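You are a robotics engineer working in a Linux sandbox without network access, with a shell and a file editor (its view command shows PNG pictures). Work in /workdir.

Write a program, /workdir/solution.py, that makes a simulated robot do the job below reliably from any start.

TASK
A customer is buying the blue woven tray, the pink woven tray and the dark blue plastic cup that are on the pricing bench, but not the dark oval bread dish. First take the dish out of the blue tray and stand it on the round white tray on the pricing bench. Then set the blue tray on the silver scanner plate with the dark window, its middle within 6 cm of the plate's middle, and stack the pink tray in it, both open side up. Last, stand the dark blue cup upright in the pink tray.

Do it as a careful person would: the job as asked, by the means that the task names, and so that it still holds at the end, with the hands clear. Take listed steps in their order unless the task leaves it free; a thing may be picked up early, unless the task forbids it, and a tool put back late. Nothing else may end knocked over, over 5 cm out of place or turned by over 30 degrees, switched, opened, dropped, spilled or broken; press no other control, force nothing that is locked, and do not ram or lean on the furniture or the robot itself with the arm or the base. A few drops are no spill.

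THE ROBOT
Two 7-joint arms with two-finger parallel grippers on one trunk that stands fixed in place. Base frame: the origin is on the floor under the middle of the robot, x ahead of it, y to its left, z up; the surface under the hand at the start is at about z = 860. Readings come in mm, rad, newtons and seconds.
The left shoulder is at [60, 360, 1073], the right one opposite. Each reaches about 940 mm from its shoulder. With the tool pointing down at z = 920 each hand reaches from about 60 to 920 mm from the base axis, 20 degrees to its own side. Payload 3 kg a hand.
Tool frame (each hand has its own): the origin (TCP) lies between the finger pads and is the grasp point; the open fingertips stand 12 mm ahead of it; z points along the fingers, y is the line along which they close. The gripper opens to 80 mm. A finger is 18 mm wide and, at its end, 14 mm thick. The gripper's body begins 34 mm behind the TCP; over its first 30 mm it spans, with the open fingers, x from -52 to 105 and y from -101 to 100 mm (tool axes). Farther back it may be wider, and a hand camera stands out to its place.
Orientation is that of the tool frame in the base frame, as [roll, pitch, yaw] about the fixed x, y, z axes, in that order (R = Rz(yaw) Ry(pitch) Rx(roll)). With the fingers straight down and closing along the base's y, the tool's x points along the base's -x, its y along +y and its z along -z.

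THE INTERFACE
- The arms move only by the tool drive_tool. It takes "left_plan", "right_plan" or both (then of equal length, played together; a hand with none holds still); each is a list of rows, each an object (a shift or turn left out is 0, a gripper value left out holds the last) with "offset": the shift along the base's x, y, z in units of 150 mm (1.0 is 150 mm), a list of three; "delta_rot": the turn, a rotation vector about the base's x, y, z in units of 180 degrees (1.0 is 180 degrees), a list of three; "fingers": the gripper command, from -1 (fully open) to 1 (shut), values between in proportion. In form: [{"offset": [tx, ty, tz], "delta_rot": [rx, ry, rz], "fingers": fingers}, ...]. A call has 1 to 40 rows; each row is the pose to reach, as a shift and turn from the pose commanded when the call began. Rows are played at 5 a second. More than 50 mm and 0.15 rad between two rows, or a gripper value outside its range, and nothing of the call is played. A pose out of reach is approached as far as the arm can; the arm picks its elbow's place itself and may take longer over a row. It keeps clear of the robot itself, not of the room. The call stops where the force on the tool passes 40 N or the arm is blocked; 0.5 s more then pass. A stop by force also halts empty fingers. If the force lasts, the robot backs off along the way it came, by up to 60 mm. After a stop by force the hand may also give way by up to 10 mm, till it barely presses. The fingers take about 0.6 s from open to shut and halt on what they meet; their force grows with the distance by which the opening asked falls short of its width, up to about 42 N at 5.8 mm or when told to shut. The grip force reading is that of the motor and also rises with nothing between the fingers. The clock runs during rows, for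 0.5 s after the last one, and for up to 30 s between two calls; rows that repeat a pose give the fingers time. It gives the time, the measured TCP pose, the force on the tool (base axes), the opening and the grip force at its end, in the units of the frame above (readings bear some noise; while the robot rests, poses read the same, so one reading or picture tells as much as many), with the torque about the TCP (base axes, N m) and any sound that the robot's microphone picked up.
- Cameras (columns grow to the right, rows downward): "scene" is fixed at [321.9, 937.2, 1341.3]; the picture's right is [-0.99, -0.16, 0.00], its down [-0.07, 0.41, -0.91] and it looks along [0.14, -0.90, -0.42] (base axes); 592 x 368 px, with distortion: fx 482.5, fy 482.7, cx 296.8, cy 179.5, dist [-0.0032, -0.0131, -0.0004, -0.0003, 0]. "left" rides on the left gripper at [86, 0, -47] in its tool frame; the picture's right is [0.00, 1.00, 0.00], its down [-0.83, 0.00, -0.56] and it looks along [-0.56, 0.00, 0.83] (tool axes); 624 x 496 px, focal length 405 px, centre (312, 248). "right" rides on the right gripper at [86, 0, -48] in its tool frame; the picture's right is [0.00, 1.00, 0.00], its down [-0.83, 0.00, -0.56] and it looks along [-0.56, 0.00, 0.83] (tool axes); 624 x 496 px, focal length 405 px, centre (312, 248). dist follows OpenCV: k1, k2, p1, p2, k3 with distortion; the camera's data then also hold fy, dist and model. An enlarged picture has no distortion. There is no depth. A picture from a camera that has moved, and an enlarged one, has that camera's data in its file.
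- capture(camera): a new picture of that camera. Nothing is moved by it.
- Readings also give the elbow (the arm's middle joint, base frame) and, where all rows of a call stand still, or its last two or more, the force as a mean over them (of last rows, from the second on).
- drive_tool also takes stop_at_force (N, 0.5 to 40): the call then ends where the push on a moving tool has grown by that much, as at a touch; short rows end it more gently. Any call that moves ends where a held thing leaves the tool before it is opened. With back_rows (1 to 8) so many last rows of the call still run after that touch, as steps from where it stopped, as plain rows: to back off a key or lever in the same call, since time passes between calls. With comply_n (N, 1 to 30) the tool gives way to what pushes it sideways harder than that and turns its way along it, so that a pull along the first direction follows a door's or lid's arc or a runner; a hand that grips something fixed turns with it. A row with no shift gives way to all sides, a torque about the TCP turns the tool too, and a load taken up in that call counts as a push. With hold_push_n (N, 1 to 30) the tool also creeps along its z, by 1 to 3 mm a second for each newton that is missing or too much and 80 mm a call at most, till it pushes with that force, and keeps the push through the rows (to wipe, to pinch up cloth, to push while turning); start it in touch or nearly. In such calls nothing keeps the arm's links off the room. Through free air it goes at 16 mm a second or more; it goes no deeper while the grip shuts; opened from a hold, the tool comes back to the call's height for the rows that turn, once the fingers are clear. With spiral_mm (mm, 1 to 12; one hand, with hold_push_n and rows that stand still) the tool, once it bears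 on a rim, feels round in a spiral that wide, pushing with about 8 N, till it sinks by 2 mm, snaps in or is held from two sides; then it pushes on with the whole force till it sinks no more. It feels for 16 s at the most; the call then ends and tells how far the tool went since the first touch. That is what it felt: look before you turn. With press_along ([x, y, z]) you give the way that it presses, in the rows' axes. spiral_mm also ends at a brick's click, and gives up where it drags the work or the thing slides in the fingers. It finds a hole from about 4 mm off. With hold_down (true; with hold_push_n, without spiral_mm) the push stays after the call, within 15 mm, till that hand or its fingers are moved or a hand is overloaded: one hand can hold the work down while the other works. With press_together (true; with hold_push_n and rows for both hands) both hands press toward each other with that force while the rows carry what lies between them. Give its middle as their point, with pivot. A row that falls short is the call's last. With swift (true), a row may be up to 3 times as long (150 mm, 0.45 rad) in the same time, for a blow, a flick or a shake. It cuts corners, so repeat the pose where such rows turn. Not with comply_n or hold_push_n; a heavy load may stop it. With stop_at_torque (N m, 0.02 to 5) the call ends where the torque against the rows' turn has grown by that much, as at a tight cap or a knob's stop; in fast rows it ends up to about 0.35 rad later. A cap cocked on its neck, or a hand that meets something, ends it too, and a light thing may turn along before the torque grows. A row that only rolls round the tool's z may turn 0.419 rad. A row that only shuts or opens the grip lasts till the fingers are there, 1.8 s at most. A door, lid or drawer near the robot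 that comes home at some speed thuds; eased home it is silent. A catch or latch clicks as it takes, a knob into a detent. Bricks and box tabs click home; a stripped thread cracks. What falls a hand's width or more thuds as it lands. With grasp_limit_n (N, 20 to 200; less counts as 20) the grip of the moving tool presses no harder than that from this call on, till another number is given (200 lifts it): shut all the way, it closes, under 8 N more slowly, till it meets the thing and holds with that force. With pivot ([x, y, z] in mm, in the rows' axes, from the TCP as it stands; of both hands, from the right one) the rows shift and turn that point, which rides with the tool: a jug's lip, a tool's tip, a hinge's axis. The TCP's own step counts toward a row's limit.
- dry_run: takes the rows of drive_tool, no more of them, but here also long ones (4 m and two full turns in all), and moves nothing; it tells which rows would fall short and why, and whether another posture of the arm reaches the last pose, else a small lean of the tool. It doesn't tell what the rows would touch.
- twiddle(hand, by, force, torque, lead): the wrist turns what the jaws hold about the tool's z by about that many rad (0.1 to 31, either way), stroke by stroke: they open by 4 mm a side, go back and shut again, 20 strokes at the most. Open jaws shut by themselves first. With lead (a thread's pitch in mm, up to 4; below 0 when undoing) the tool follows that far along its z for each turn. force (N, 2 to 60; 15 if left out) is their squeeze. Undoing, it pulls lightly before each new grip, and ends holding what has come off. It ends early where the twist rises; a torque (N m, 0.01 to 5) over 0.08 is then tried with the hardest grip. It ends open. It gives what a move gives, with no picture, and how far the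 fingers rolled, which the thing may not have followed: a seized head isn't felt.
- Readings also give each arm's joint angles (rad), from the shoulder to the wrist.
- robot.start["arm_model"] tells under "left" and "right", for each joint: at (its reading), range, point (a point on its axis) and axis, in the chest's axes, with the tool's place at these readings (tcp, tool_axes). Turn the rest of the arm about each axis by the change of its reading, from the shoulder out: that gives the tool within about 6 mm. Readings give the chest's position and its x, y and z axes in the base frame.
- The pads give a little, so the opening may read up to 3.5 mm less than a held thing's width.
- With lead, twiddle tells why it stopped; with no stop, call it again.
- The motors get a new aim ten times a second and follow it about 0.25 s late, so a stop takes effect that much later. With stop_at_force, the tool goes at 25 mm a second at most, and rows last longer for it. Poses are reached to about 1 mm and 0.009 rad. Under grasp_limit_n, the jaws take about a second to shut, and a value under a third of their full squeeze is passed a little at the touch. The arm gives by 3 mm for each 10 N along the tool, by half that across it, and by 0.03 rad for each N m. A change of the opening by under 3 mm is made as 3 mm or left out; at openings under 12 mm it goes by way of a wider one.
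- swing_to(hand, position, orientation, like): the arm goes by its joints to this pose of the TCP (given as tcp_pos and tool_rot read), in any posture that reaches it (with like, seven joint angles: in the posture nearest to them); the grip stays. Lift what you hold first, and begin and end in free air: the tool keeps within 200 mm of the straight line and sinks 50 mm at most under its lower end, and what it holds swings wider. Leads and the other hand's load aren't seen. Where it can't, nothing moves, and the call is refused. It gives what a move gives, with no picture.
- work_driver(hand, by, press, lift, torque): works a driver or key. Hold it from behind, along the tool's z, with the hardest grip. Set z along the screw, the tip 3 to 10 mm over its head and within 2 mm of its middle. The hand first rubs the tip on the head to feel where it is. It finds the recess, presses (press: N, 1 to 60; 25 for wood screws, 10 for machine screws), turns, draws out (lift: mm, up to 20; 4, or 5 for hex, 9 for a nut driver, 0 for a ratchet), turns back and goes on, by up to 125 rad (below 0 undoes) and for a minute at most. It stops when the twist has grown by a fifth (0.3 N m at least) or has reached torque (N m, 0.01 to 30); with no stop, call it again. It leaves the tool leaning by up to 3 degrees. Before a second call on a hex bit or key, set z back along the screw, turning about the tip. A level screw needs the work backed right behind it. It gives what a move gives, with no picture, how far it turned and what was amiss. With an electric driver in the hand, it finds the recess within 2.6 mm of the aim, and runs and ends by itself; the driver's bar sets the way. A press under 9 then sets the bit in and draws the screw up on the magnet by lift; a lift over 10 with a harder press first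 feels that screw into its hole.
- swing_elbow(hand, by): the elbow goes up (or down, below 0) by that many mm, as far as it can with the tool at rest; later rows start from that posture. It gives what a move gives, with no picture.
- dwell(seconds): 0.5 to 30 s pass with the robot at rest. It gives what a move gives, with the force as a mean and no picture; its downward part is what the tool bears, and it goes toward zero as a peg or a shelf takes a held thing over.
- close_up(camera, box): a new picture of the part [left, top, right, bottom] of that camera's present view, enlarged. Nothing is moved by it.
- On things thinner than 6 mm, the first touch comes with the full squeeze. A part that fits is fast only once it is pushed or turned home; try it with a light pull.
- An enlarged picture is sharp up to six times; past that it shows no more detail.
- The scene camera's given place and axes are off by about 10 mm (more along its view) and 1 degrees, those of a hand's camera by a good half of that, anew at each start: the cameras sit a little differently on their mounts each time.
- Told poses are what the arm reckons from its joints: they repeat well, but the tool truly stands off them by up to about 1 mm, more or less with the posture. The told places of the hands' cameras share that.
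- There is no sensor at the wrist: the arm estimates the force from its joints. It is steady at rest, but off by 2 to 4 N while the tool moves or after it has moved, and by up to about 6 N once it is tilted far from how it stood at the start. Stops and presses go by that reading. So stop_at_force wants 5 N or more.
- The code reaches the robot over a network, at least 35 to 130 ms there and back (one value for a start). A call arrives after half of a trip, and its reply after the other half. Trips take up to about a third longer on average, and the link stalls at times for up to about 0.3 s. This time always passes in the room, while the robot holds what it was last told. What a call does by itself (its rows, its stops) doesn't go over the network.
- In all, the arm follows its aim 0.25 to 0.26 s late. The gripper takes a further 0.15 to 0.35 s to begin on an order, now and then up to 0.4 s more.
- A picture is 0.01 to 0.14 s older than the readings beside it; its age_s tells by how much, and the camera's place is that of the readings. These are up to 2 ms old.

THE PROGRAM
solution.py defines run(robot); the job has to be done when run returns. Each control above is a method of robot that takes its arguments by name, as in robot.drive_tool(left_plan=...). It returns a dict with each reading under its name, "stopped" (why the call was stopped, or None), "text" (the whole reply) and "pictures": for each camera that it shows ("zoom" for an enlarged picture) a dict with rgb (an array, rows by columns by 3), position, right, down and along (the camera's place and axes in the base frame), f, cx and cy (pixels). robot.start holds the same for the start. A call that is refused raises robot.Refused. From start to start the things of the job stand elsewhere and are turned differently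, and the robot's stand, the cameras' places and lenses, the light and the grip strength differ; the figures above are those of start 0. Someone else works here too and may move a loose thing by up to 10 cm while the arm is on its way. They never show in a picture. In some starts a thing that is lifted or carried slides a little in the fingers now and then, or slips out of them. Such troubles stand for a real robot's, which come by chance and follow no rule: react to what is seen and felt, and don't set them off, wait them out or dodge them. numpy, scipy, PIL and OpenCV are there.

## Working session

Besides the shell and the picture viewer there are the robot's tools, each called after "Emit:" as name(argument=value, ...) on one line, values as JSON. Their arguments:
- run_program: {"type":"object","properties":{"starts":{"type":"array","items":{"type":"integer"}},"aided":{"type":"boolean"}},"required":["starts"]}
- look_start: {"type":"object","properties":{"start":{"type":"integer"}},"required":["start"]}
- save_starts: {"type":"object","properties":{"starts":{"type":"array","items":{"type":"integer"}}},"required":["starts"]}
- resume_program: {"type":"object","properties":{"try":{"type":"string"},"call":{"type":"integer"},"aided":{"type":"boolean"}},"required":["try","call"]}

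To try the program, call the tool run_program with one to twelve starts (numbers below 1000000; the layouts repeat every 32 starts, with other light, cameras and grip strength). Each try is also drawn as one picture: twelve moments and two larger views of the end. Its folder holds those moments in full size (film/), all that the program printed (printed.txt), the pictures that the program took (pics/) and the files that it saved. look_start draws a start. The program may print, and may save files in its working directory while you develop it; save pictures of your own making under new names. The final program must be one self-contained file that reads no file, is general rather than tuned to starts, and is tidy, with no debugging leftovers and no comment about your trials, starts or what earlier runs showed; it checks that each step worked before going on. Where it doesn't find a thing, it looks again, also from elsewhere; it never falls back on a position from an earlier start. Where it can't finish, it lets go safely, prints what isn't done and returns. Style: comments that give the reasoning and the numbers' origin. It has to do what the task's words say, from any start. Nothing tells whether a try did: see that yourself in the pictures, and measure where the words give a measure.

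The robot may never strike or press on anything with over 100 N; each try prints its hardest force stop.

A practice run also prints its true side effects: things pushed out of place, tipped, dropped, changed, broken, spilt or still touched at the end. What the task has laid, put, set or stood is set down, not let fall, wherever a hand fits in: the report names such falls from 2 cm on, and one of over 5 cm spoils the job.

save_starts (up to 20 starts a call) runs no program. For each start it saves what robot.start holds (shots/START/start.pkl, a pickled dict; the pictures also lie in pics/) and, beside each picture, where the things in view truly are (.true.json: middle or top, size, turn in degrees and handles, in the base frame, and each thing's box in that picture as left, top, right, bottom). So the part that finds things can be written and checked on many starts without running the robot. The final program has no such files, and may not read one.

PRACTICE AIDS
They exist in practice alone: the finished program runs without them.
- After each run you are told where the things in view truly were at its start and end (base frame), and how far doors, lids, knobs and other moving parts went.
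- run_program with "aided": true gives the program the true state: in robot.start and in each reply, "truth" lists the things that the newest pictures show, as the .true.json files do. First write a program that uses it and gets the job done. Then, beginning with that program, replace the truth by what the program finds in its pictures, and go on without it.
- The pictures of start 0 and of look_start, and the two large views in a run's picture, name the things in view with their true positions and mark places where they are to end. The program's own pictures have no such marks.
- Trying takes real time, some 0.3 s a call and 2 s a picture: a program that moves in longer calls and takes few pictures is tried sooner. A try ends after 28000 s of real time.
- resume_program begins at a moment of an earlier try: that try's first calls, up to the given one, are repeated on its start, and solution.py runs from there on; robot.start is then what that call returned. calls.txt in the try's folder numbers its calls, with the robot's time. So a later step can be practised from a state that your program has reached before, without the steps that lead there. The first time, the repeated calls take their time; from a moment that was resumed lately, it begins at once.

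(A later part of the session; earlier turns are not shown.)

```bash
cd /workdir; cat > summ.py <<'E'
import json,pickle,sys
for s in range(32):
    d=pickle.load(open(f'shots/{s}/start.pkl','rb'))
    t=json.load(open(f'shots/{s}/pics/000_scene.true.json'))['things']
    print('==',s,d['left_tcp_pos'],d['right_tcp_pos'],d['chest position'],d['pictures']['scene']['position'],d['pictures']['scene']['along'])
    for x in t:
        if x['name'] in('bread dish','round tray','woven tray','scanner plate','plastic cup'):
            print('   ',x['name'],x.get('centre',x.get('top')),x['size'],x['yaw'],x.get('foot_top_z'))
E
python3 summ.py
```

```text
== 0 [604.3, 187.8, 1112.6] [547.3, -304.4, 1151.2] [0.1, -0.0, 1073.0] [ 321.9  937.2 1341.3] [ 0.1428 -0.8966 -0.4191]
    bread dish [550.0, -360.0, 898.0] [264.0, 131.0, 67.0] 0.0 [864.0, 932.0]
    round tray [352.0, -43.0, 876.0] [254.0, 254.0, 32.0] -2.0 [860.0, 892.0]
    woven tray [550.0, -360.0, 891.0] [275.0, 407.0, 63.0] -90.0 [860.0, 923.0]
    scanner plate [710.0, -50.0, 862.0] [200.0, 280.0] -90.0 None
    woven tray [613.0, 312.0, 891.0] [275.0, 407.0, 63.0] -98.0 [860.0, 923.0]
    plastic cup [305.0, 178.0, 910.0] [74.0, 72.0, 100.0] -91.0 [860.0, 960.0]
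== 1 [559.3, 95.9, 1114.1] [459.0, -315.7, 1182.6] [-0.0, -0.0, 1073.0] [  60.5 -959.6 1309.9] [ 0.5023  0.79   -0.3516]
    bread dish [500.0, -460.0, 898.0] [264.0, 131.0, 67.0] 0.0 [864.0, 932.0]
    round tray [410.0, -152.0, 876.0] [254.0, 254.0, 32.0] -89.0 [860.0, 892.0]
    woven tray [500.0, -460.0, 891.0] [275.0, 407.0, 63.0] -90.0 [860.0, 923.0]
    scanner plate [660.0, -150.0, 862.0] [200.0, 280.0] -90.0 None
    woven tray [576.0, 424.0, 891.0] [275.0, 407.0, 63.0] 81.0 [860.0, 923.0]
    plastic cup [246.0, 136.0, 910.0] [74.0, 72.0, 100.0] -23.0 [860.0, 960.0]
== 2 [598.7, 133.9, 1214.8] [548.6, -401.1, 1217.2] [-0.0, -0.0, 1072.8] [ -18.8  801.6 1370.6] [ 0.5124 -0.7489 -0.4203]
    bread dish [550.0, -410.0, 898.0] [264.0, 131.0, 67.0] 0.0 [864.0, 932.0]
    round tray [400.0, -100.0, 876.0] [254.0, 254.0, 32.0] -90.0 [860.0, 892.0]
    woven tray [550.0, -410.0, 891.0] [275.0, 407.0, 63.0] -90.0 [860.0, 923.0]
    scanner plate [710.0, -100.0, 862.0] [200.0, 280.0] -90.0 None
    woven tray [537.0, 293.0, 891.0] [275.0, 407.0, 63.0] -2.0 [860.0, 923.0]
    plastic cup [306.0, 238.0, 910.0] [74.0, 72.0, 100.0] 132.0 [860.0, 960.0]
== 3 [632.2, 176.9, 1149.8] [561.5, -279.8, 1141.3] [-0.1, -0.1, 1073.0] [ 182.9 1023.  1283.9] [ 0.2734 -0.8933 -0.3567]
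    bread dish [600.0, -410.0, 898.0] [264.0, 131.0, 67.0] 0.0 [864.0, 932.0]
    round tray [417.0, -83.0, 876.0] [254.0, 254.0, 32.0] 70.0 [860.0, 892.0]
    woven tray [600.0, -410.0, 891.0] [275.0, 407.0, 63.0] -90.0 [860.0, 923.0]
    scanner plate [760.0, -100.0, 862.0] [200.0, 280.0] -90.0 None
    woven tray [632.0, 378.0, 891.0] [275.0, 407.0, 63.0] 12.0 [860.0, 923.0]
    plastic cup [375.0, 209.0, 910.0] [74.0, 72.0, 100.0] -43.0 [860.0, 960.0]
== 4 [599.0, 180.7, 1194.2] [582.9, -329.9, 1215.4] [-0.1, -0.1, 1073.1] [ 165.1 1002.6 1226.7] [ 0.3171 -0.9072 -0.2764]
    bread dish [550.0, -410.0, 898.0] [264.0, 131.0, 67.0] 0.0 [864.0, 932.0]
    round tray [413.0, -110.0, 876.0] [254.0, 254.0, 32.0] 85.0 [860.0, 892.0]
    woven tray [550.0, -410.0, 891.0] [275.0, 407.0, 63.0] -90.0 [860.0, 923.0]
    scanner plate [710.0, -100.0, 862.0] [200.0, 280.0] -90.0 None
    woven tray [681.0, 353.0, 891.0] [275.0, 407.0, 63.0] -157.0 [860.0, 923.0]
    plastic cup [370.0, 90.0, 910.0] [74.0, 72.0, 100.0] -179.0 [860.0, 960.0]
== 5 [673.8, 160.3, 1145.2] [502.2, -345.0, 1193.4] [0.2, -0.2, 1073.2] [ 118.  -897.6 1451.3] [ 0.4996  0.7186 -0.4838]
    bread dish [600.0, -460.0, 898.0] [264.0, 131.0, 67.0] 0.0 [864.0, 932.0]
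    round tray [484.0, -126.0, 876.0] [254.0, 254.0, 32.0] -99.0 [860.0, 892.0]
    woven tray [600.0, -460.0, 891.0] [275.0, 407.0, 63.0] -90.0 [860.0, 923.0]
    scanner plate [760.0, -150.0, 862.0] [200.0, 280.0] -90.0 None
    woven tray [568.0, 360.0, 891.0] [275.0, 407.0, 63.0] 1.0 [860.0, 923.0]
    plastic cup [364.0, 243.0, 910.0] [74.0, 72.0, 100.0] -53.0 [860.0, 960.0]
== 6 [564.4, 111.5, 1143.3] [598.1, -323.1, 1134.8] [0.0, 0.1, 1073.2] [ 404.7  917.4 1253.3] [ 0.1078 -0.9356 -0.3363]
    bread dish [550.0, -410.0, 898.0] [264.0, 131.0, 67.0] 0.0 [864.0, 932.0]
    round tray [425.0, -107.0, 876.0] [254.0, 254.0, 32.0] -12.0 [860.0, 892.0]
    woven tray [550.0, -410.0, 891.0] [275.0, 407.0, 63.0] -90.0 [860.0, 923.0]
    scanner plate [710.0, -100.0, 862.0] [200.0, 280.0] -90.0 None
    woven tray [616.0, 252.0, 891.0] [275.0, 407.0, 63.0] -72.0 [860.0, 923.0]
    plastic cup [313.0, 206.0, 910.0] [74.0, 72.0, 100.0] -155.0 [860.0, 960.0]
== 7 [632.4, 156.6, 1208.3] [514.3, -309.0, 1122.9] [0.0, -0.1, 1073.1] [ 198.4  829.9 1303.8] [ 0.4018 -0.8393 -0.3662]
    bread dish [600.0, -410.0, 898.0] [264.0, 131.0, 67.0] 0.0 [864.0, 932.0]
    round tray [501.0, -95.0, 876.0] [254.0, 254.0, 32.0] 94.0 [860.0, 892.0]
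    woven tray [600.0, -410.0, 891.0] [275.0, 407.0, 63.0] -90.0 [860.0, 923.0]
    scanner plate [760.0, -100.0, 862.0] [200.0, 280.0] -90.0 None
    woven tray [745.0, 325.0, 891.0] [275.0, 407.0, 63.0] 93.0 [860.0, 923.0]
    plastic cup [403.0, 217.0, 910.0] [74.0, 72.0, 100.0] 40.0 [860.0, 960.0]
== 8 [547.4, 115.2, 1137.3] [471.1, -226.9, 1114.6] [-0.1, 0.0, 1072.8] [  -43.4 -1167.1  1585.3] [ 0.4451  0.768  -0.4604]
    bread dish [550.0, -410.0, 898.0] [264.0, 131.0, 67.0] 0.0 [864.0, 932.0]
    round tray [400.0, -100.0, 876.0] [254.0, 254.0, 32.0] -90.0 [860.0, 892.0]
    woven tray [550.0, -410.0, 891.0] [275.0, 407.0, 63.0] -90.0 [860.0, 923.0]
    scanner plate [710.0, -100.0, 862.0] [200.0, 280.0] -90.0 None
    woven tray [585.0, 401.0, 891.0] [275.0, 407.0, 63.0] -99.0 [860.0, 923.0]
    plastic cup [351.0, 141.0, 910.0] [74.0, 72.0, 100.0] -56.0 [860.0, 960.0]
== 9 [481.1, 226.2, 1186.7] [533.8, -305.5, 1144.1] [0.0, -0.1, 1073.1] [ 136.  1358.1 1269. ] [ 0.2759 -0.9316 -0.2365]
    bread dish [600.0, -410.0, 898.0] [264.0, 131.0, 67.0] 0.0 [864.0, 932.0]
    round tray [490.0, 0.0, 876.0] [254.0, 254.0, 32.0] 80.0 [860.0, 892.0]
    woven tray [600.0, -410.0, 891.0] [275.0, 407.0, 63.0] -90.0 [860.0, 923.0]
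    scanner plate [760.0, -100.0, 862.0] [200.0, 280.0] -90.0 None
    woven tray [637.0, 388.0, 891.0] [275.0, 407.0, 63.0] -6.0 [860.0, 923.0]
    plastic cup [383.0, 305.0, 910.0] [74.0, 72.0, 100.0] 22.0 [860.0, 960.0]
== 10 [506.3, 187.6, 1160.6] [526.0, -342.7, 1209.2] [0.1, -0.0, 1072.9] [ 202.1 1327.6 1514.9] [ 0.1881 -0.8972 -0.3996]
    bread dish [550.0, -410.0, 898.0] [264.0, 131.0, 67.0] 0.0 [864.0, 932.0]
    round tray [365.0, -74.0, 876.0] [254.0, 254.0, 32.0] 6.0 [860.0, 892.0]
    woven tray [550.0, -410.0, 891.0] [275.0, 407.0, 63.0] -90.0 [860.0, 923.0]
    scanner plate [710.0, -100.0, 862.0] [200.0, 280.0] -90.0 None
    woven tray [666.0, 352.0, 891.0] [275.0, 407.0, 63.0] 14.0 [860.0, 923.0]
    plastic cup [354.0, 263.0, 910.0] [74.0, 72.0, 100.0] 139.0 [860.0, 960.0]
== 11 [632.4, 254.9, 1201.1] [582.9, -329.6, 1121.9] [-0.1, -0.0, 1073.0] [ -84.2  887.1 1291.3] [ 0.6413 -0.7064 -0.2996]
    bread dish [550.0, -410.0, 898.0] [264.0, 131.0, 67.0] 0.0 [864.0, 932.0]
    round tray [396.0, -44.0, 876.0] [254.0, 254.0, 32.0] -79.0 [860.0, 892.0]
    woven tray [550.0, -410.0, 891.0] [275.0, 407.0, 63.0] -90.0 [860.0, 923.0]
    scanner plate [710.0, -100.0, 862.0] [200.0, 280.0] -90.0 None
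    woven tray [697.0, 382.0, 891.0] [275.0, 407.0, 63.0] -163.0 [860.0, 923.0]
    plastic cup [370.0, 240.0, 910.0] [74.0, 72.0, 100.0] -79.0 [860.0, 960.0]
== 12 [332.6, 45.1, 1156.1] [499.4, -367.6, 1137.5] [-0.0, 0.1, 1073.0] [ 120.1  993.4 1442.7] [ 0.2717 -0.8057 -0.5263]
    bread dish [500.0, -460.0, 898.0] [264.0, 131.0, 67.0] 0.0 [864.0, 932.0]
    round tray [350.0, -150.0, 876.0] [254.0, 254.0, 32.0] -90.0 [860.0, 892.0]
    woven tray [500.0, -460.0, 891.0] [275.0, 407.0, 63.0] -90.0 [860.0, 923.0]
    scanner plate [660.0, -150.0, 862.0] [200.0, 280.0] -90.0 None
    woven tray [542.0, 423.0, 891.0] [275.0, 407.0, 63.0] 113.0 [860.0, 923.0]
    plastic cup [306.0, 139.0, 910.0] [74.0, 72.0, 100.0] 131.0 [860.0, 960.0]
== 13 [635.7, 135.5, 1153.4] [587.9, -316.7, 1138.6] [0.2, -0.1, 1072.9] [ -12.8  968.4 1358.2] [ 0.4375 -0.7815 -0.4447]
    bread dish [500.0, -410.0, 898.0] [264.0, 131.0, 67.0] 0.0 [864.0, 932.0]
    round tray [423.0, -101.0, 877.0] [254.0, 254.0, 32.0] 75.0 [860.0, 895.0]
    woven tray [500.0, -410.0, 891.0] [275.0, 407.0, 63.0] -90.0 [860.0, 923.0]
    scanner plate [660.0, -100.0, 862.0] [200.0, 280.0] -90.0 None
    woven tray [482.0, 441.0, 891.0] [275.0, 407.0, 63.0] 114.0 [860.0, 923.0]
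    plastic cup [286.0, 147.0, 910.0] [74.0, 72.0, 100.0] 59.0 [860.0, 960.0]
== 14 [581.0, 255.3, 1142.8] [542.2, -219.1, 1201.0] [-0.1, 0.0, 1073.1] [ 382.  1141.1 1343.4] [ 0.1573 -0.8977 -0.4116]
    bread dish [600.0, -360.0, 898.0] [264.0, 131.0, 67.0] 0.0 [864.0, 932.0]
    round tray [486.0, -70.0, 876.0] [254.0, 254.0, 32.0] 93.0 [860.0, 892.0]
    woven tray [600.0, -360.0, 891.0] [275.0, 407.0, 63.0] -90.0 [860.0, 923.0]
    scanner plate [760.0, -50.0, 862.0] [200.0, 280.0] -90.0 None
    woven tray [668.0, 473.0, 891.0] [275.0, 407.0, 63.0] 159.0 [860.0, 923.0]
    plastic cup [379.0, 432.0, 910.0] [74.0, 72.0, 100.0] 41.0 [860.0, 960.0]
== 15 [605.3, 134.6, 1217.2] [440.1, -344.4, 1195.3] [-0.1, 0.1, 1072.9] [  404.4 -1308.1  1606.6] [ 0.1073  0.8682 -0.4846]
    bread dish [550.0, -460.0, 898.0] [264.0, 131.0, 67.0] 0.0 [864.0, 932.0]
    round tray [468.0, -119.0, 877.0] [254.0, 254.0, 32.0] -18.0 [859.0, 895.0]
    woven tray [550.0, -460.0, 891.0] [275.0, 407.0, 63.0] -90.0 [860.0, 923.0]
    scanner plate [710.0, -150.0, 862.0] [200.0, 280.0] -90.0 None
    woven tray [619.0, 345.0, 891.0] [275.0, 407.0, 63.0] -171.0 [860.0, 923.0]
    plastic cup [310.0, 200.0, 910.0] [74.0, 72.0, 100.0] 84.0 [860.0, 960.0]
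== 16 [599.2, 318.8, 1196.4] [557.1, -281.6, 1172.1] [-0.1, 0.1, 1072.9] [ 274.6 1086.6 1431. ] [ 0.2063 -0.8385 -0.5043]
    bread dish [550.0, -360.0, 898.0] [264.0, 131.0, 67.0] 0.0 [864.0, 932.0]
    round tray [400.0, -50.0, 876.0] [254.0, 254.0, 32.0] -90.0 [860.0, 892.0]
    woven tray [550.0, -360.0, 891.0] [275.0, 407.0, 63.0] -90.0 [860.0, 923.0]
    scanner plate [710.0, -50.0, 862.0] [200.0, 280.0] -90.0 None
    woven tray [695.0, 464.0, 891.0] [275.0, 407.0, 63.0] 23.0 [860.0, 923.0]
    plastic cup [361.0, 335.0, 910.0] [74.0, 72.0, 100.0] 135.0 [860.0, 960.0]
== 17 [644.7, 227.9, 1128.5] [617.8, -220.3, 1148.6] [0.0, -0.1, 1073.0] [ 270.2 1087.8 1324.6] [ 0.2387 -0.8931 -0.3813]
    bread dish [600.0, -360.0, 898.0] [264.0, 131.0, 67.0] 0.0 [864.0, 932.0]
    round tray [440.0, 34.0, 876.0] [254.0, 254.0, 32.0] 87.0 [860.0, 892.0]
    woven tray [600.0, -360.0, 891.0] [275.0, 407.0, 63.0] -90.0 [860.0, 923.0]
    scanner plate [760.0, -50.0, 862.0] [200.0, 280.0] -90.0 None
    woven tray [709.0, 428.0, 891.0] [275.0, 407.0, 63.0] 158.0 [860.0, 923.0]
    plastic cup [443.0, 375.0, 910.0] [74.0, 72.0, 100.0] 81.0 [860.0, 960.0]
== 18 [523.7, 206.4, 1111.3] [593.9, -240.2, 1160.1] [-0.1, 0.0, 1073.2] [ -31.3  842.2 1364.1] [ 0.6025 -0.6834 -0.4123]
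    bread dish [650.0, -310.0, 898.0] [264.0, 131.0, 67.0] 0.0 [864.0, 932.0]
    round tray [467.0, 1.0, 876.0] [254.0, 254.0, 32.0] -15.0 [860.0, 892.0]
    woven tray [650.0, -310.0, 891.0] [275.0, 407.0, 63.0] -90.0 [860.0, 923.0]
    scanner plate [810.0, 0.0, 862.0] [200.0, 280.0] -90.0 None
    woven tray [785.0, 448.0, 891.0] [275.0, 407.0, 63.0] -69.0 [860.0, 923.0]
    plastic cup [452.0, 370.0, 910.0] [74.0, 72.0, 100.0] -116.0 [860.0, 960.0]
== 19 [592.4, 213.3, 1149.2] [473.1, -211.6, 1132.9] [-0.1, -0.0, 1073.0] [ 218.6 -978.1 1268.8] [ 0.3603  0.8805 -0.3081]
    bread dish [550.0, -410.0, 898.0] [264.0, 131.0, 67.0] 0.0 [864.0, 932.0]
    round tray [407.0, -117.0, 876.0] [254.0, 254.0, 32.0] 95.0 [860.0, 892.0]
    woven tray [550.0, -410.0, 891.0] [275.0, 407.0, 63.0] -90.0 [860.0, 923.0]
    scanner plate [710.0, -100.0, 862.0] [200.0, 280.0] -90.0 None
    woven tray [603.0, 447.0, 891.0] [275.0, 407.0, 63.0] -145.0 [860.0, 923.0]
    plastic cup [294.0, 151.0, 910.0] [74.0, 72.0, 100.0] -170.0 [860.0, 960.0]
== 20 [665.6, 89.3, 1189.3] [531.0, -341.0, 1134.2] [0.1, -0.2, 1073.0] [  -23.4 -1219.6  1576.4] [ 0.4594  0.7695 -0.4436]
    bread dish [600.0, -460.0, 898.0] [264.0, 131.0, 67.0] 0.0 [864.0, 932.0]
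    round tray [429.0, -158.0, 876.0] [254.0, 254.0, 32.0] 92.0 [860.0, 892.0]
    woven tray [600.0, -460.0, 891.0] [275.0, 407.0, 63.0] -90.0 [860.0, 923.0]
    scanner plate [760.0, -150.0, 862.0] [200.0, 280.0] -90.0 None
    woven tray [674.0, 374.0, 891.0] [275.0, 407.0, 63.0] -147.0 [860.0, 923.0]
    plastic cup [419.0, 75.0, 910.0] [74.0, 72.0, 100.0] -177.0 [860.0, 960.0]
== 21 [624.5, 152.2, 1174.4] [575.4, -346.2, 1128.5] [-0.2, 0.0, 1073.1] [  31.8 -884.6 1428. ] [ 0.5574  0.6895 -0.4625]
    bread dish [600.0, -460.0, 898.0] [264.0, 131.0, 67.0] 0.0 [864.0, 932.0]
    round tray [429.0, -148.0, 876.0] [254.0, 254.0, 32.0] 180.0 [860.0, 892.0]
    woven tray [600.0, -460.0, 891.0] [275.0, 407.0, 63.0] -90.0 [860.0, 923.0]
    scanner plate [760.0, -150.0, 862.0] [200.0, 280.0] -90.0 None
    woven tray [626.0, 337.0, 891.0] [275.0, 407.0, 63.0] -98.0 [860.0, 923.0]
    plastic cup [563.0, 71.0, 910.0] [74.0, 72.0, 100.0] 98.0 [860.0, 960.0]
== 22 [568.3, 132.8, 1149.7] [475.7, -305.9, 1168.5] [0.1, -0.2, 1073.0] [  326.2 -1056.4  1256.1] [ 0.2108  0.9266 -0.3114]
    bread dish [500.0, -460.0, 898.0] [264.0, 131.0, 67.0] 0.0 [864.0, 932.0]
    round tray [388.0, -93.0, 876.0] [254.0, 254.0, 32.0] 177.0 [860.0, 892.0]
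    woven tray [500.0, -460.0, 891.0] [275.0, 407.0, 63.0] -90.0 [860.0, 923.0]
    scanner plate [660.0, -150.0, 862.0] [200.0, 280.0] -90.0 None
    woven tray [567.0, 373.0, 891.0] [275.0, 407.0, 63.0] -84.0 [860.0, 923.0]
    plastic cup [426.0, 148.0, 910.0] [74.0, 72.0, 100.0] 124.0 [860.0, 960.0]
== 23 [517.3, 163.4, 1124.4] [503.2, -264.5, 1181.6] [-0.1, 0.1, 1073.1] [ 243.4  898.  1389. ] [ 0.249  -0.8424 -0.4778]
    bread dish [550.0, -360.0, 898.0] [264.0, 131.0, 67.0] 0.0 [864.0, 932.0]
    round tray [400.0, -50.0, 876.0] [254.0, 254.0, 32.0] -90.0 [860.0, 892.0]
    woven tray [550.0, -360.0, 891.0] [275.0, 407.0, 63.0] -90.0 [860.0, 923.0]
    scanner plate [710.0, -50.0, 862.0] [200.0, 280.0] -90.0 None
    woven tray [659.0, 325.0, 891.0] [275.0, 407.0, 63.0] 77.0 [860.0, 923.0]
    plastic cup [334.0, 380.0, 910.0] [74.0, 72.0, 100.0] -169.0 [860.0, 960.0]
== 24 [499.9, 131.4, 1163.9] [520.8, -366.9, 1109.9] [-0.0, 0.0, 1072.9] [  65.9  835.3 1386.9] [ 0.4808 -0.749  -0.4559]
    bread dish [600.0, -410.0, 898.0] [264.0, 131.0, 67.0] 0.0 [864.0, 932.0]
    round tray [506.0, -112.0, 876.0] [254.0, 254.0, 32.0] 10.0 [860.0, 892.0]
    woven tray [600.0, -410.0, 891.0] [275.0, 407.0, 63.0] -90.0 [860.0, 923.0]
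    scanner plate [760.0, -100.0, 862.0] [200.0, 280.0] -90.0 None
    woven tray [717.0, 355.0, 891.0] [275.0, 407.0, 63.0] 57.0 [860.0, 923.0]
    plastic cup [401.0, 103.0, 910.0] [74.0, 72.0, 100.0] 98.0 [860.0, 960.0]
== 25 [560.1, 294.0, 1121.5] [601.8, -268.1, 1156.7] [0.1, -0.1, 1073.1] [ 131.3 1299.8 1599.4] [ 0.2219 -0.8431 -0.4898]
    bread dish [550.0, -360.0, 898.0] [264.0, 131.0, 67.0] 0.0 [864.0, 932.0]
    round tray [389.0, -27.0, 876.0] [254.0, 254.0, 32.0] 87.0 [860.0, 892.0]
    woven tray [550.0, -360.0, 891.0] [275.0, 407.0, 63.0] -90.0 [860.0, 923.0]
    scanner plate [710.0, -50.0, 862.0] [200.0, 280.0] -90.0 None
    woven tray [512.0, 450.0, 891.0] [275.0, 407.0, 63.0] -81.0 [860.0, 923.0]
    plastic cup [317.0, 210.0, 910.0] [74.0, 72.0, 100.0] -110.0 [860.0, 960.0]
== 26 [501.5, 229.8, 1174.6] [568.5, -191.0, 1185.8] [0.1, 0.2, 1073.1] [ 146.2 1128.3 1303.4] [ 0.3328 -0.8711 -0.3611]
    bread dish [600.0, -360.0, 898.0] [264.0, 131.0, 67.0] 0.0 [864.0, 932.0]
    round tray [421.0, -20.0, 876.0] [254.0, 254.0, 32.0] -172.0 [860.0, 892.0]
    woven tray [600.0, -360.0, 891.0] [275.0, 407.0, 63.0] -90.0 [860.0, 923.0]
    scanner plate [760.0, -50.0, 862.0] [200.0, 280.0] -90.0 None
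    woven tray [689.0, 495.0, 891.0] [275.0, 407.0, 63.0] -20.0 [860.0, 923.0]
    plastic cup [396.0, 451.0, 910.0] [74.0, 72.0, 100.0] 33.0 [860.0, 960.0]
== 27 [535.2, 127.9, 1173.1] [533.9, -379.7, 1136.7] [0.0, 0.0, 1073.0] [ 344.2  943.1 1363.1] [ 0.1544 -0.88   -0.4492]
    bread dish [550.0, -460.0, 898.0] [264.0, 131.0, 67.0] 0.0 [864.0, 932.0]
    round tray [435.0, -138.0, 876.0] [254.0, 254.0, 32.0] -77.0 [860.0, 892.0]
    woven tray [550.0, -460.0, 891.0] [275.0, 407.0, 63.0] -90.0 [860.0, 923.0]
    scanner plate [710.0, -150.0, 862.0] [200.0, 280.0] -90.0 None
    woven tray [670.0, 285.0, 891.0] [275.0, 407.0, 63.0] 162.0 [860.0, 923.0]
    plastic cup [295.0, 319.0, 910.0] [74.0, 72.0, 100.0] 20.0 [860.0, 960.0]
== 28 [635.5, 194.5, 1114.0] [465.0, -373.0, 1202.0] [-0.1, 0.0, 1072.7] [ 189.8 1115.8 1446.2] [ 0.2224 -0.9049 -0.363 ]
    bread dish [550.0, -410.0, 898.0] [264.0, 131.0, 67.0] 0.0 [864.0, 932.0]
    round tray [391.0, -115.0, 876.0] [254.0, 254.0, 32.0] 5.0 [860.0, 892.0]
    woven tray [550.0, -410.0, 891.0] [275.0, 407.0, 63.0] -90.0 [860.0, 923.0]
    scanner plate [710.0, -100.0, 862.0] [200.0, 280.0] -90.0 None
    woven tray [608.0, 205.0, 891.0] [275.0, 407.0, 63.0] 93.0 [860.0, 923.0]
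    plastic cup [301.0, 190.0, 910.0] [74.0, 72.0, 100.0] 83.0 [860.0, 960.0]
== 29 [667.3, 198.9, 1165.0] [512.4, -437.2, 1138.9] [-0.0, 0.1, 1072.9] [ 186.7  858.5 1362.8] [ 0.2557 -0.8634 -0.4348]
    bread dish [500.0, -460.0, 898.0] [264.0, 131.0, 67.0] 0.0 [864.0, 932.0]
    round tray [384.0, -128.0, 876.0] [254.0, 254.0, 32.0] 167.0 [860.0, 892.0]
    woven tray [500.0, -460.0, 891.0] [275.0, 407.0, 63.0] -90.0 [860.0, 923.0]
    scanner plate [660.0, -150.0, 862.0] [200.0, 280.0] -90.0 None
    woven tray [501.0, 251.0, 891.0] [275.0, 407.0, 63.0] 179.0 [860.0, 923.0]
    plastic cup [295.0, 335.0, 910.0] [74.0, 72.0, 100.0] 65.0 [860.0, 960.0]
== 30 [333.7, 37.4, 1127.5] [526.3, -356.3, 1120.4] [0.0, -0.0, 1073.1] [ 266.  1006.2 1368.9] [ 0.1633 -0.8786 -0.4487]
    bread dish [550.0, -460.0, 898.0] [264.0, 131.0, 67.0] 0.0 [864.0, 932.0]
    round tray [357.0, -131.0, 876.0] [254.0, 254.0, 32.0] 5.0 [860.0, 892.0]
    woven tray [550.0, -460.0, 891.0] [275.0, 407.0, 63.0] -90.0 [860.0, 923.0]
    scanner plate [710.0, -150.0, 862.0] [200.0, 280.0] -90.0 None
    woven tray [592.0, 329.0, 891.0] [275.0, 407.0, 63.0] -32.0 [860.0, 923.0]
    plastic cup [281.0, 122.0, 910.0] [74.0, 72.0, 100.0] -92.0 [860.0, 960.0]
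== 31 [546.2, 168.0, 1215.4] [611.3, -256.7, 1145.9] [0.1, 0.1, 1073.0] [ -18.9  873.7 1286.5] [ 0.6178 -0.7156 -0.3259]
    bread dish [600.0, -410.0, 898.0] [264.0, 131.0, 67.0] 0.0 [864.0, 932.0]
    round tray [516.0, -72.0, 877.0] [254.0, 254.0, 32.0] 114.0 [859.0, 895.0]
    woven tray [600.0, -410.0, 891.0] [275.0, 407.0, 63.0] -90.0 [860.0, 923.0]
    scanner plate [760.0, -100.0, 862.0] [200.0, 280.0] -90.0 None
    woven tray [776.0, 412.0, 891.0] [275.0, 407.0, 63.0] -156.0 [860.0, 923.0]
    plastic cup [339.0, 230.0, 910.0] [74.0, 72.0, 100.0] -16.0 [860.0, 960.0]
```

```bash
cd /workdir; mkdir -p view; python3 -c "
import cv2,numpy as np
for k in range(2):
    ims=[cv2.imread(f'shots/{s}/pics/000_scene.png') for s in range(k*16,k*16+16)]
    for i,im in enumerate(ims): cv2.putText(im,str(k*16+i),(5,25),0,0.9,(0,255,255),2)
    ims=[cv2.resize(i,(492,306),interpolation=cv2.INTER_AREA) for i in ims]
    cv2.imwrite(f'view/sc{k}.png',np.vstack([np.hstack(ims[r*4:r*4+4]) for r in range(4)]))
"
```

```text
(no output)
```

View /workdir/view/sc0.png

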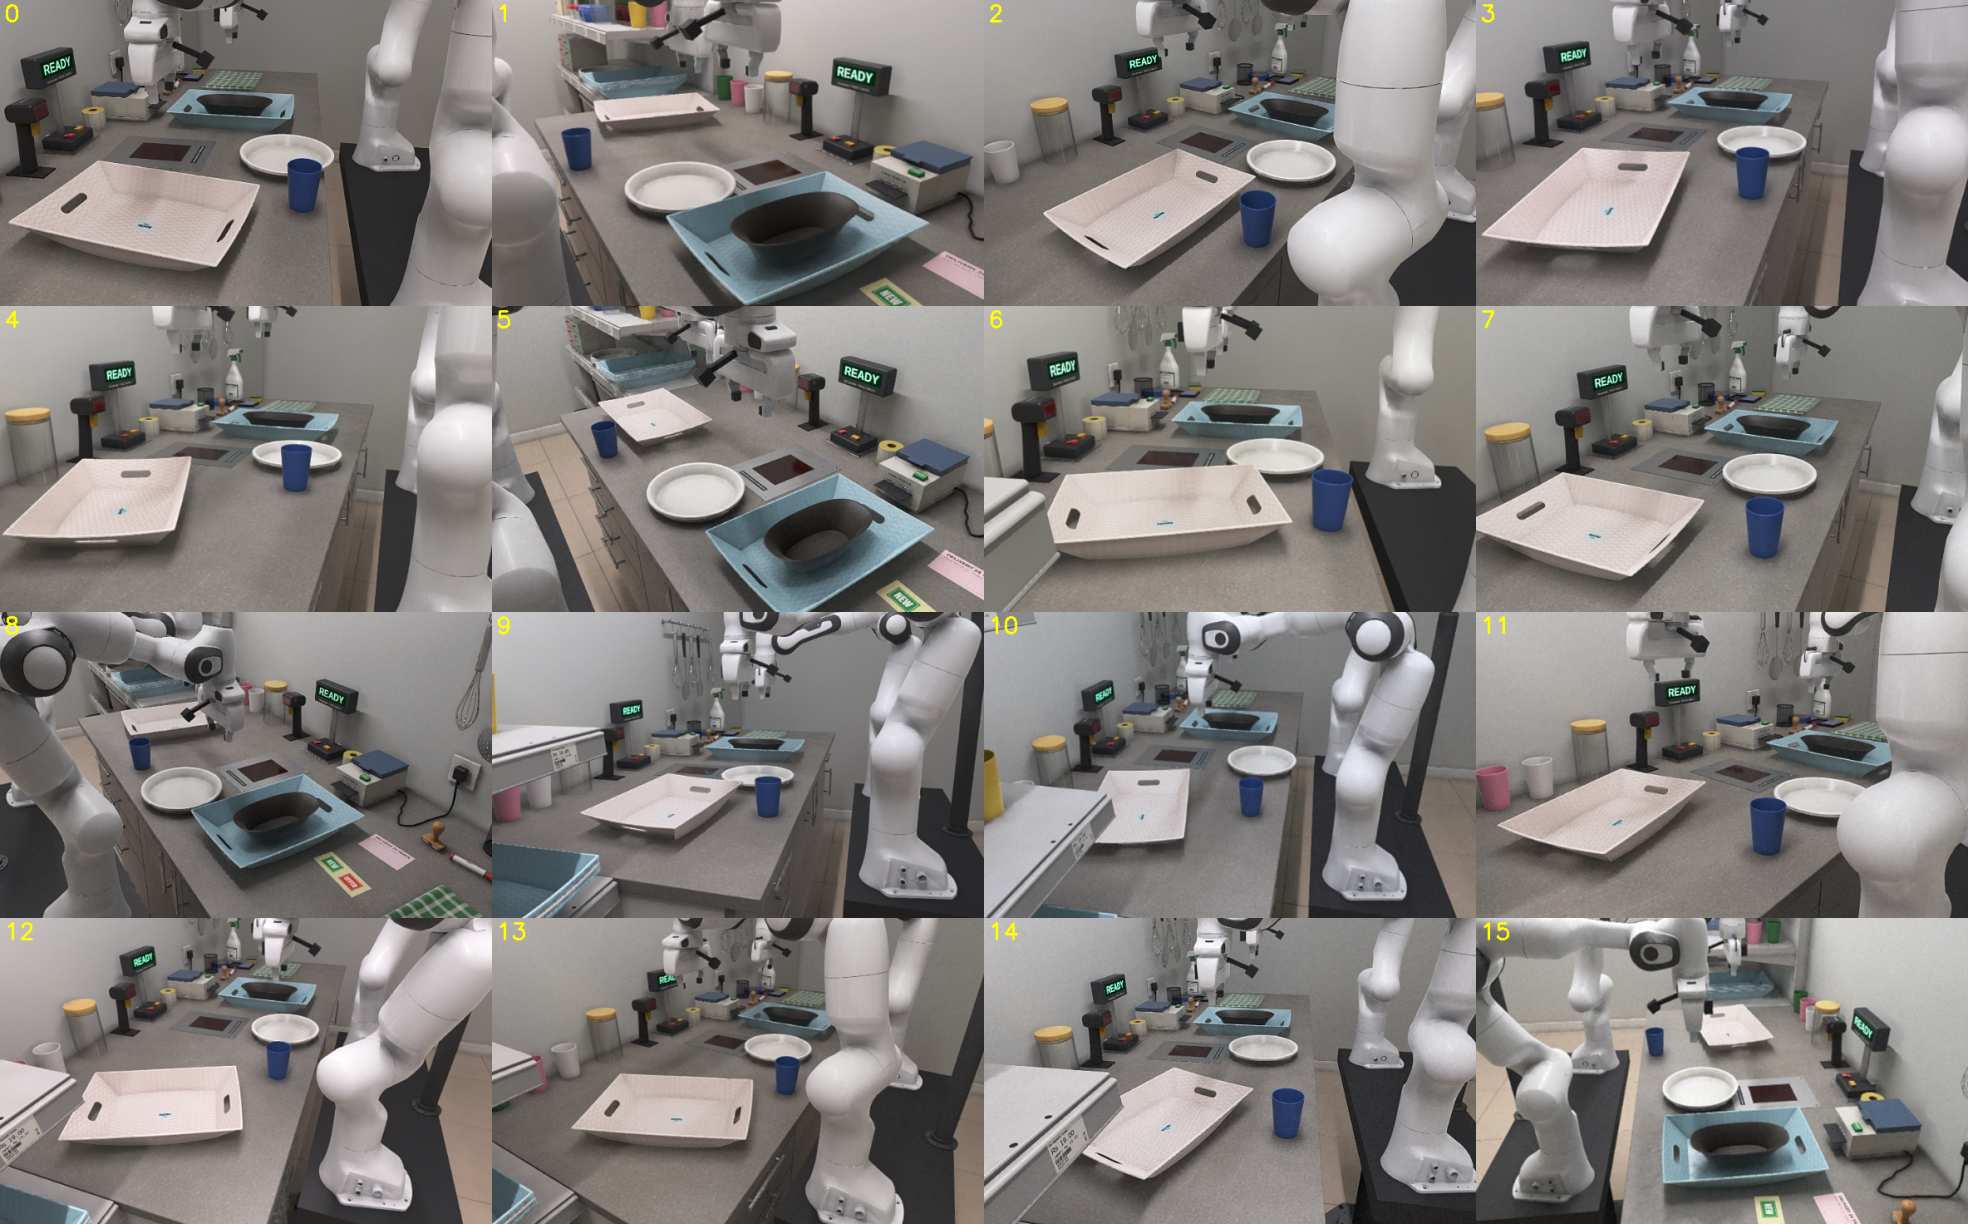

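View /workdir/view/sc1.png

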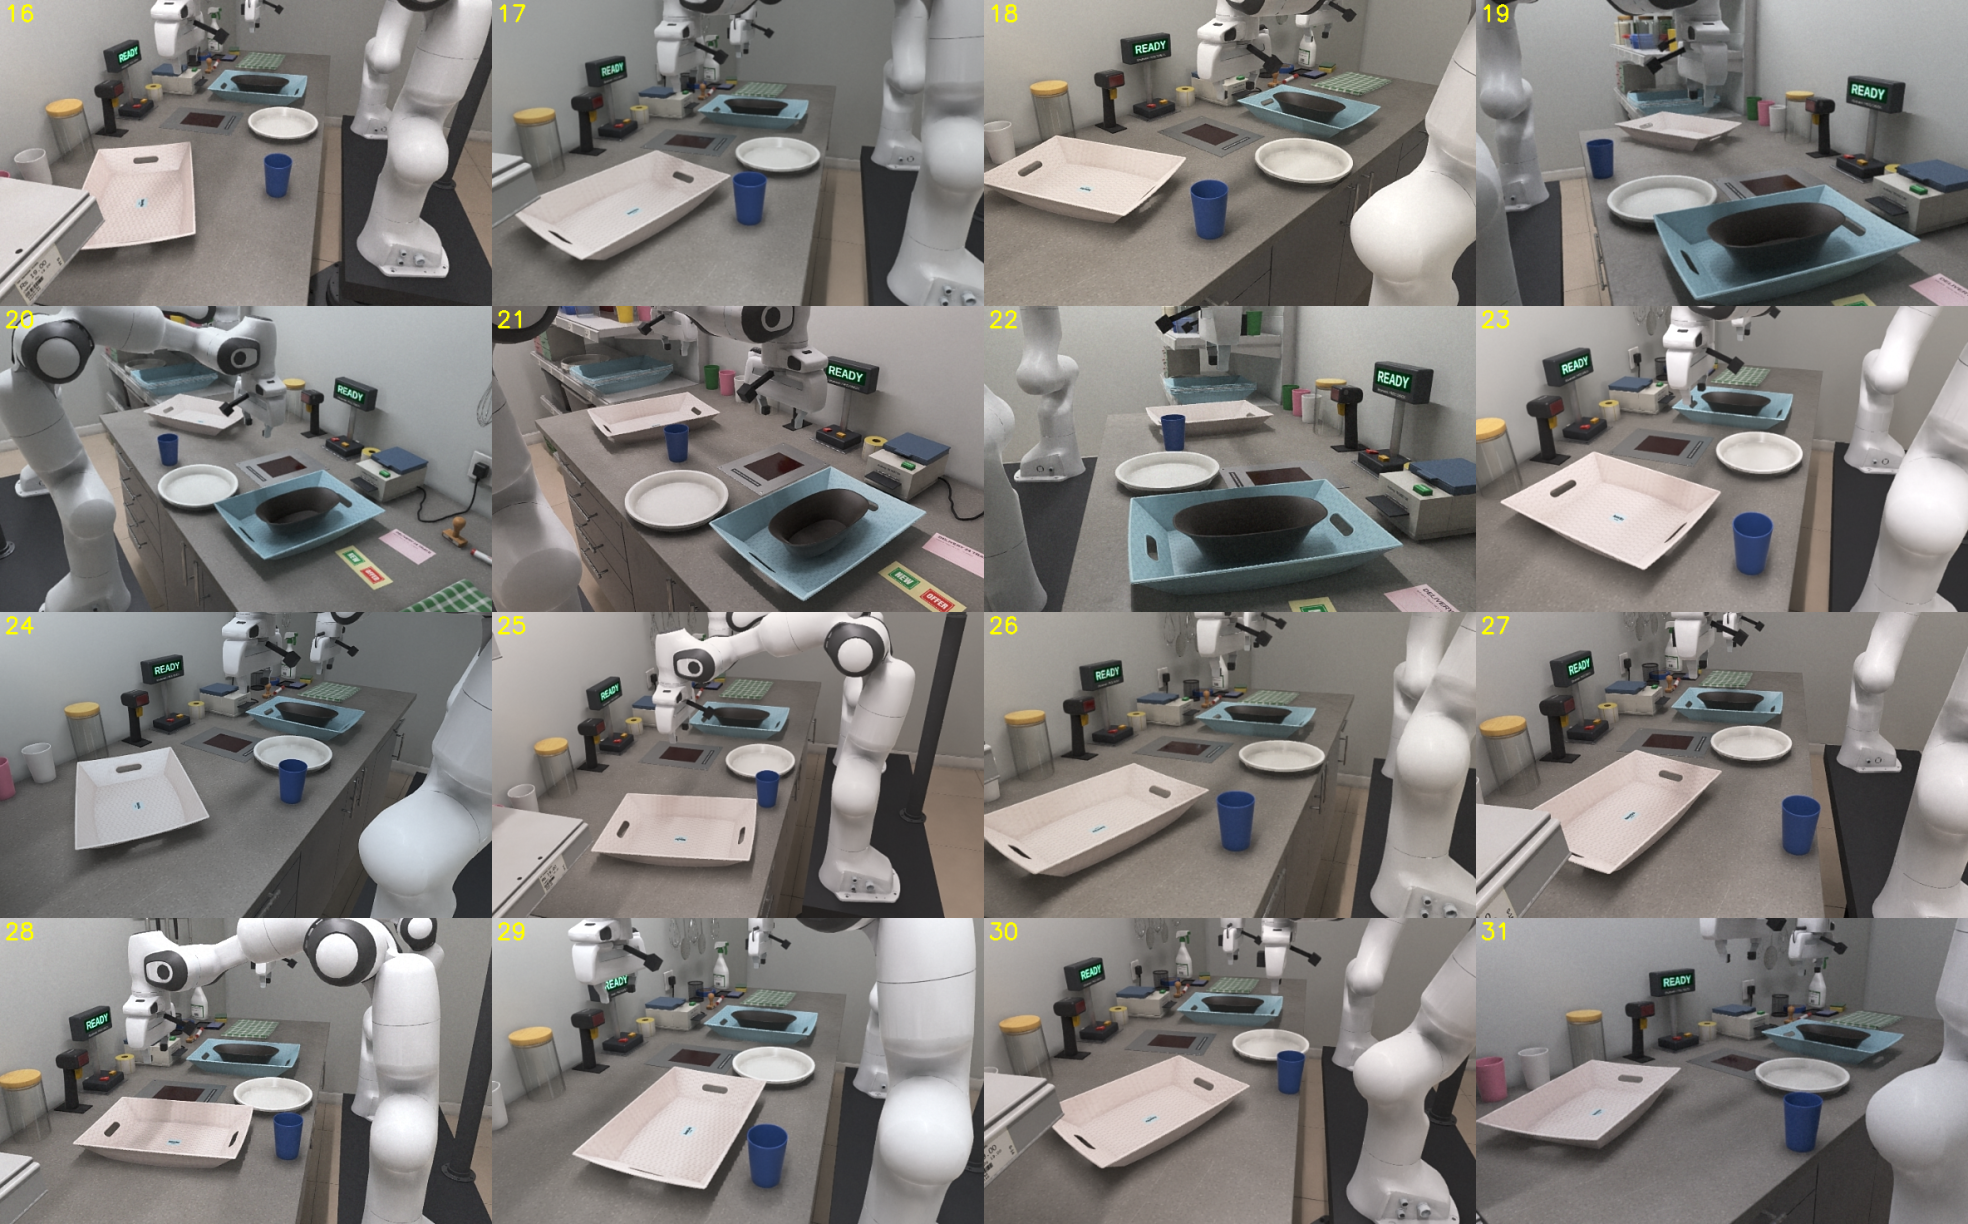

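```bash
mkdir -p /workdir/dev && cd /workdir/dev && cat > base0.py <<'E'
import numpy as np, cv2, pickle, time
from scipy.spatial.transform import Rotation as Rot
def rpy(R): return Rot.from_matrix(R).as_euler('xyz').tolist()
def mat(e): return Rot.from_euler('xyz',e).as_matrix()
def unit(v): v=np.asarray(v,float); return v/np.linalg.norm(v)
DOWN=np.diag([-1.,1,-1])
def Rz(a): return Rot.from_euler('z',a,degrees=True).as_matrix()
def Ry(a): return Rot.from_euler('y',a,degrees=True).as_matrix()
def Rx(a): return Rot.from_euler('x',a,degrees=True).as_matrix()
class B:
    def __init__(s,robot):
        s.r=robot; s.last=robot.start; s.log=[]
    def up(s,x):
        if 'left_tcp_pos' in x: s.last=x
        return x
    def pose(s,h): return np.array(s.last[h+'_tcp_pos']),mat(s.last[h+'_tool_rot'])
    def move(s,h,p=None,R=None,open_=None,step=40,rstep=0.12,hold=0,**kw):
        p0,R0=s.pose(h)
        p=p0 if p is None else np.array(p,float); R=R0 if R is None else R
        rv=Rot.from_matrix(R@R0.T).as_rotvec(); d=p-p0
        n=int(max(1,np.ceil(np.linalg.norm(d)/step),np.ceil(np.linalg.norm(rv)/rstep)))
        n=min(n,40-hold)
        rows=[dict(offset=(d*min(1,k/n)/150).tolist(),delta_rot=(rv*min(1,k/n)/np.pi).tolist()) for k in range(1,n+1+hold)]
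        if open_ is not None:
            for r in rows: r['fingers']=float(1-open_/40)
        x=s.up(s.r.drive_tool(**{h+'_plan':rows},**kw))
        p1,R1=s.pose(h)
        print(h,'t',x['time_s'],'to',p.round(),'err',(p1-p).round(1),round(np.linalg.norm(Rot.from_matrix(R1@R.T).as_rotvec()),3),'F',x[h+'_contact_force'],'T',x[h+'_torque'],'op',x[h+'_opening'],x[h+'_gripper_force'],'stop',x['stopped'],list(x.get('pictures',{})))
        return x
    def snap(s,cam,tag=''):
        x=s.r.capture(camera=cam)
        s.log.append(dict(tag=tag,cam=cam,pic=x['pictures'][cam],read={k:v for k,v in s.last.items() if k not in('pictures','text')},truth=x.get('truth')))
        return x
    def save(s): pickle.dump(s.log,open('log.pkl','wb'))
def look(cam_pos,target,right):
    a=unit(np.array(target,float)-cam_pos); r=np.array(right,float); r=unit(r-a*(r@a)); d=np.cross(a,r)
    C=np.array([[0,1,0],[-.828,0,-.561],[-.561,0,.828]]).T
    R=Rot.from_matrix(np.c_[r,d,a]@C.T).as_matrix()
    return np.array(cam_pos)-R@[86,0,-47.5],R
E
cat > e1.py <<'E'
def run(robot):
    b=B(robot)
    x=robot.capture(camera='left'); print(x.keys(), x['text'])
    x=robot.close_up(camera='scene',box=[0,170,330,340]); print(x.keys(), x['text'], {k:v for k,v in x['pictures']['zoom'].items() if k!='rgb'},x['pictures']['zoom']['rgb'].shape)
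    robot.close_up(camera='scene',box=[190,90,370,170])
    robot.close_up(camera='scene',box=[280,150,420,265])
    robot.close_up(camera='scene',box=[120,0,260,130])
    for h,sg in(('left',1),('right',-1)):
        x=b.move(h,[450,sg*350,1400],DOWN@Ry(0)); print(x['text'])
        b.snap(h)
        b.move(h,[520,sg*350,1350],Ry(25)@DOWN); b.snap(h)
        b.move(h,[520,sg*350,1300],Rz(sg*60)@DOWN); b.snap(h)
        b.move(h,[520,sg*250,1300],Rz(-sg*60)@DOWN); b.snap(h)
        b.move(h,[450,sg*350,1300],DOWN)
    print(robot.dry_run(left_plan=[dict(offset=[5,0,0])]))
    b.snap('scene')
    b.save()
E
cat base0.py e1.py > ../solution.py
```

```text
(no output)
```

Emit:
run_program(starts=[0], aided=true)

```text
start 0: the program ran to its end; ended at 29 s after 25 calls; force stops 0; side effects: none; picture: runs/003_start0/film.png
truly, at the start (base frame, mm): bread dish middle [550.0, -360.0, 898.0], turned 0.0 degrees; round tray middle [352.0, -43.0, 876.0], turned -2.0 degrees; woven tray middle [550.0, -360.0, 891.0], turned -90.0 degrees; scanner plate top [710.0, -50.0, 862.0], turned -90.0 degrees; woven tray middle [613.0, 312.0, 891.0], turned -98.0 degrees; plastic cup middle [305.0, 178.0, 910.0], turned -91.0 degrees; new tray top [613.0, 312.0, 864.0], turned -98.0 degrees; barcode scanner trigger middle [956.0, 125.0, 985.0], turned to -0.0 degrees (shut 0.0, open 12.0); promotion sticker middle [592.0, -545.0, 861.0], turned -94.0 degrees; print key middle [863.0, -378.0, 949.0], slid to -0.0 (shut 0.0, open 3.0); barcode scanner middle [990.0, 125.0, 956.0], turned -90.0 degrees; backing card middle [590.0, -580.0, 860.0], turned -94.0 degrees; ticket printer middle [915.0, -340.0, 902.0], turned -90.0 degrees; delivery docket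 middle [750.0, -580.0, 860.0], turned -86.0 degrees
truly, at the end (base frame, mm): bread dish middle [550.0, -360.0, 898.0], turned 0.0 degrees; round tray middle [352.0, -43.0, 876.0], turned -2.0 degrees; woven tray middle [550.0, -360.0, 891.0], turned -90.0 degrees; scanner plate top [710.0, -50.0, 862.0], turned -90.0 degrees; woven tray middle [613.0, 312.0, 891.0], turned -98.0 degrees; plastic cup middle [305.0, 178.0, 910.0], turned -91.0 degrees; new tray top [613.0, 312.0, 864.0], turned -98.0 degrees
truly, parts that move: barcode scanner trigger turns from 0 (shut) to 12 (open) degrees: -0 at the start, -0 to -0 on the way, -0 at the end; print key slides from 0 (shut) to 3 (open) mm: -0 at the start, -0 to -0 on the way, -0 at the end
349.6, 1299.6]
left_tool_rot: [-3.134, 0.003, 3.137]
left_contact_force: [-2.1, 0.7, 0.7]
left_torque: [-0.19, -0.15, 0.01]
left_opening: 80.1
left_gripper_force: 0.1
left_joint angles: [0.154, -0.487, -0.093, 1.969, -0.037, 1.653, 0.063]
left_elbow: [-13.0, 378.9, 1390.9]
right_tcp_pos: [449.2, -349.7, 1399.9]
right_tool_rot: [3.141, 0.002, 3.141]
right_contact_force: [0.1, -2.0, 0.5]
right_torque: [0.32, 0.05, 0.07]
right_opening: 80.1
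right_gripper_force: 0.0
right_joint angles: [0.003, -0.353, 0.016, 1.574, 0.005, 1.918, 0.019]
right_elbow: [27.9, -359.1, 1397.9]
right joints allow a turn about the tool's z of: [2.094, -3.84]
chest position: [0.3, -0.0, 1073.0]
chest axes: [[1.0, 0.0, -0.0002], [0.0, 1.0, 0.0], [0.0002, 0.0, 1.0]]
right t 19.2 to [ 520. -350. 1350.] err [-0.4 -0.7  1. ] 0.004 F [1.3, -1.4, 0.8] T [0.09, 0.14, -0.02] op 80.1 0.2 stop None []
right t 21.9 to [ 520. -350. 1300.] err [ 0.2  0.1 -0.9] 0.006 F [0.6, -1.2, 2.4] T [0.26, 0.15, -0.01] op 80.1 0.0 stop None []
right t 26.1 to [ 520. -250. 1300.] err [-0.3  0.2  0.4] 0.008 F [1.0, -1.8, 0.4] T [0.18, 0.09, 0.0] op 80.1 0.2 stop None []
right t 29.2 to [ 450. -350. 1300.] err [0.9 0.1 0.2] 0.003 F [0.7, -0.1, 1.5] T [0.09, 0.14, 0.15] op 80.1 0.1 stop None []
{'stopped': None, 'text': 'left hand would fall short: row 1 (row 1: the arm is stretched; short by 478.0 mm and 0.0 rad; no clear posture reaches the last pose from here)', 'left hand would fall short': 'row 1 (row 1: the arm is stretched; short by 478.0 mm and 0.0 rad; no clear posture reaches the last pose from here)', 'truth': [{'name': 'bread dish', 'centre': [550.0, -360.0, 898.0], 'size': [264.0, 131.0, 67.0], 'yaw': 0.0, 'tilt': 0, 'foot_top_z': [864.0, 932.0]}, {'name': 'round tray', 'centre': [352.0, -43.0, 876.0], 'size': [254.0, 254.0, 32.0], 'yaw': -2.0, 'tilt': 0, 'foot_top_z': [860.0, 892.0]}, {'name': 'woven tray', 'centre': [550.0, -360.0, 891.0], 'size': [275.0, 407.0, 63.0], 'yaw': -90.0, 'tilt': 0, 'foot_top_z': [860.0, 923.0]}, {'name': 'scanner plate', 'top': [710.0, -50.0, 862.0], 'size': [200.0, 280.0], 'yaw': -90.0}, {'name': 'woven tray', 'centre': [613.0, 312.0, 891.0], 'size': [275.0, 407.0, 63.0], 'yaw': -98.0, 'tilt': 0, 'foot_top_z': [860.0, 923.0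]}, {'name': 'plastic cup', 'centre': [305.0, 178.0, 910.0], 'size': [74.0, 72.0, 100.0], 'yaw': -91.0, 'tilt': 0, 'foot_top_z': [860.0, 960.0]}, {'name': 'new tray', 'top': [613.0, 312.0, 864.0], 'size': [177.0, 264.0], 'yaw': -98.0}], 'pictures': {}}
```

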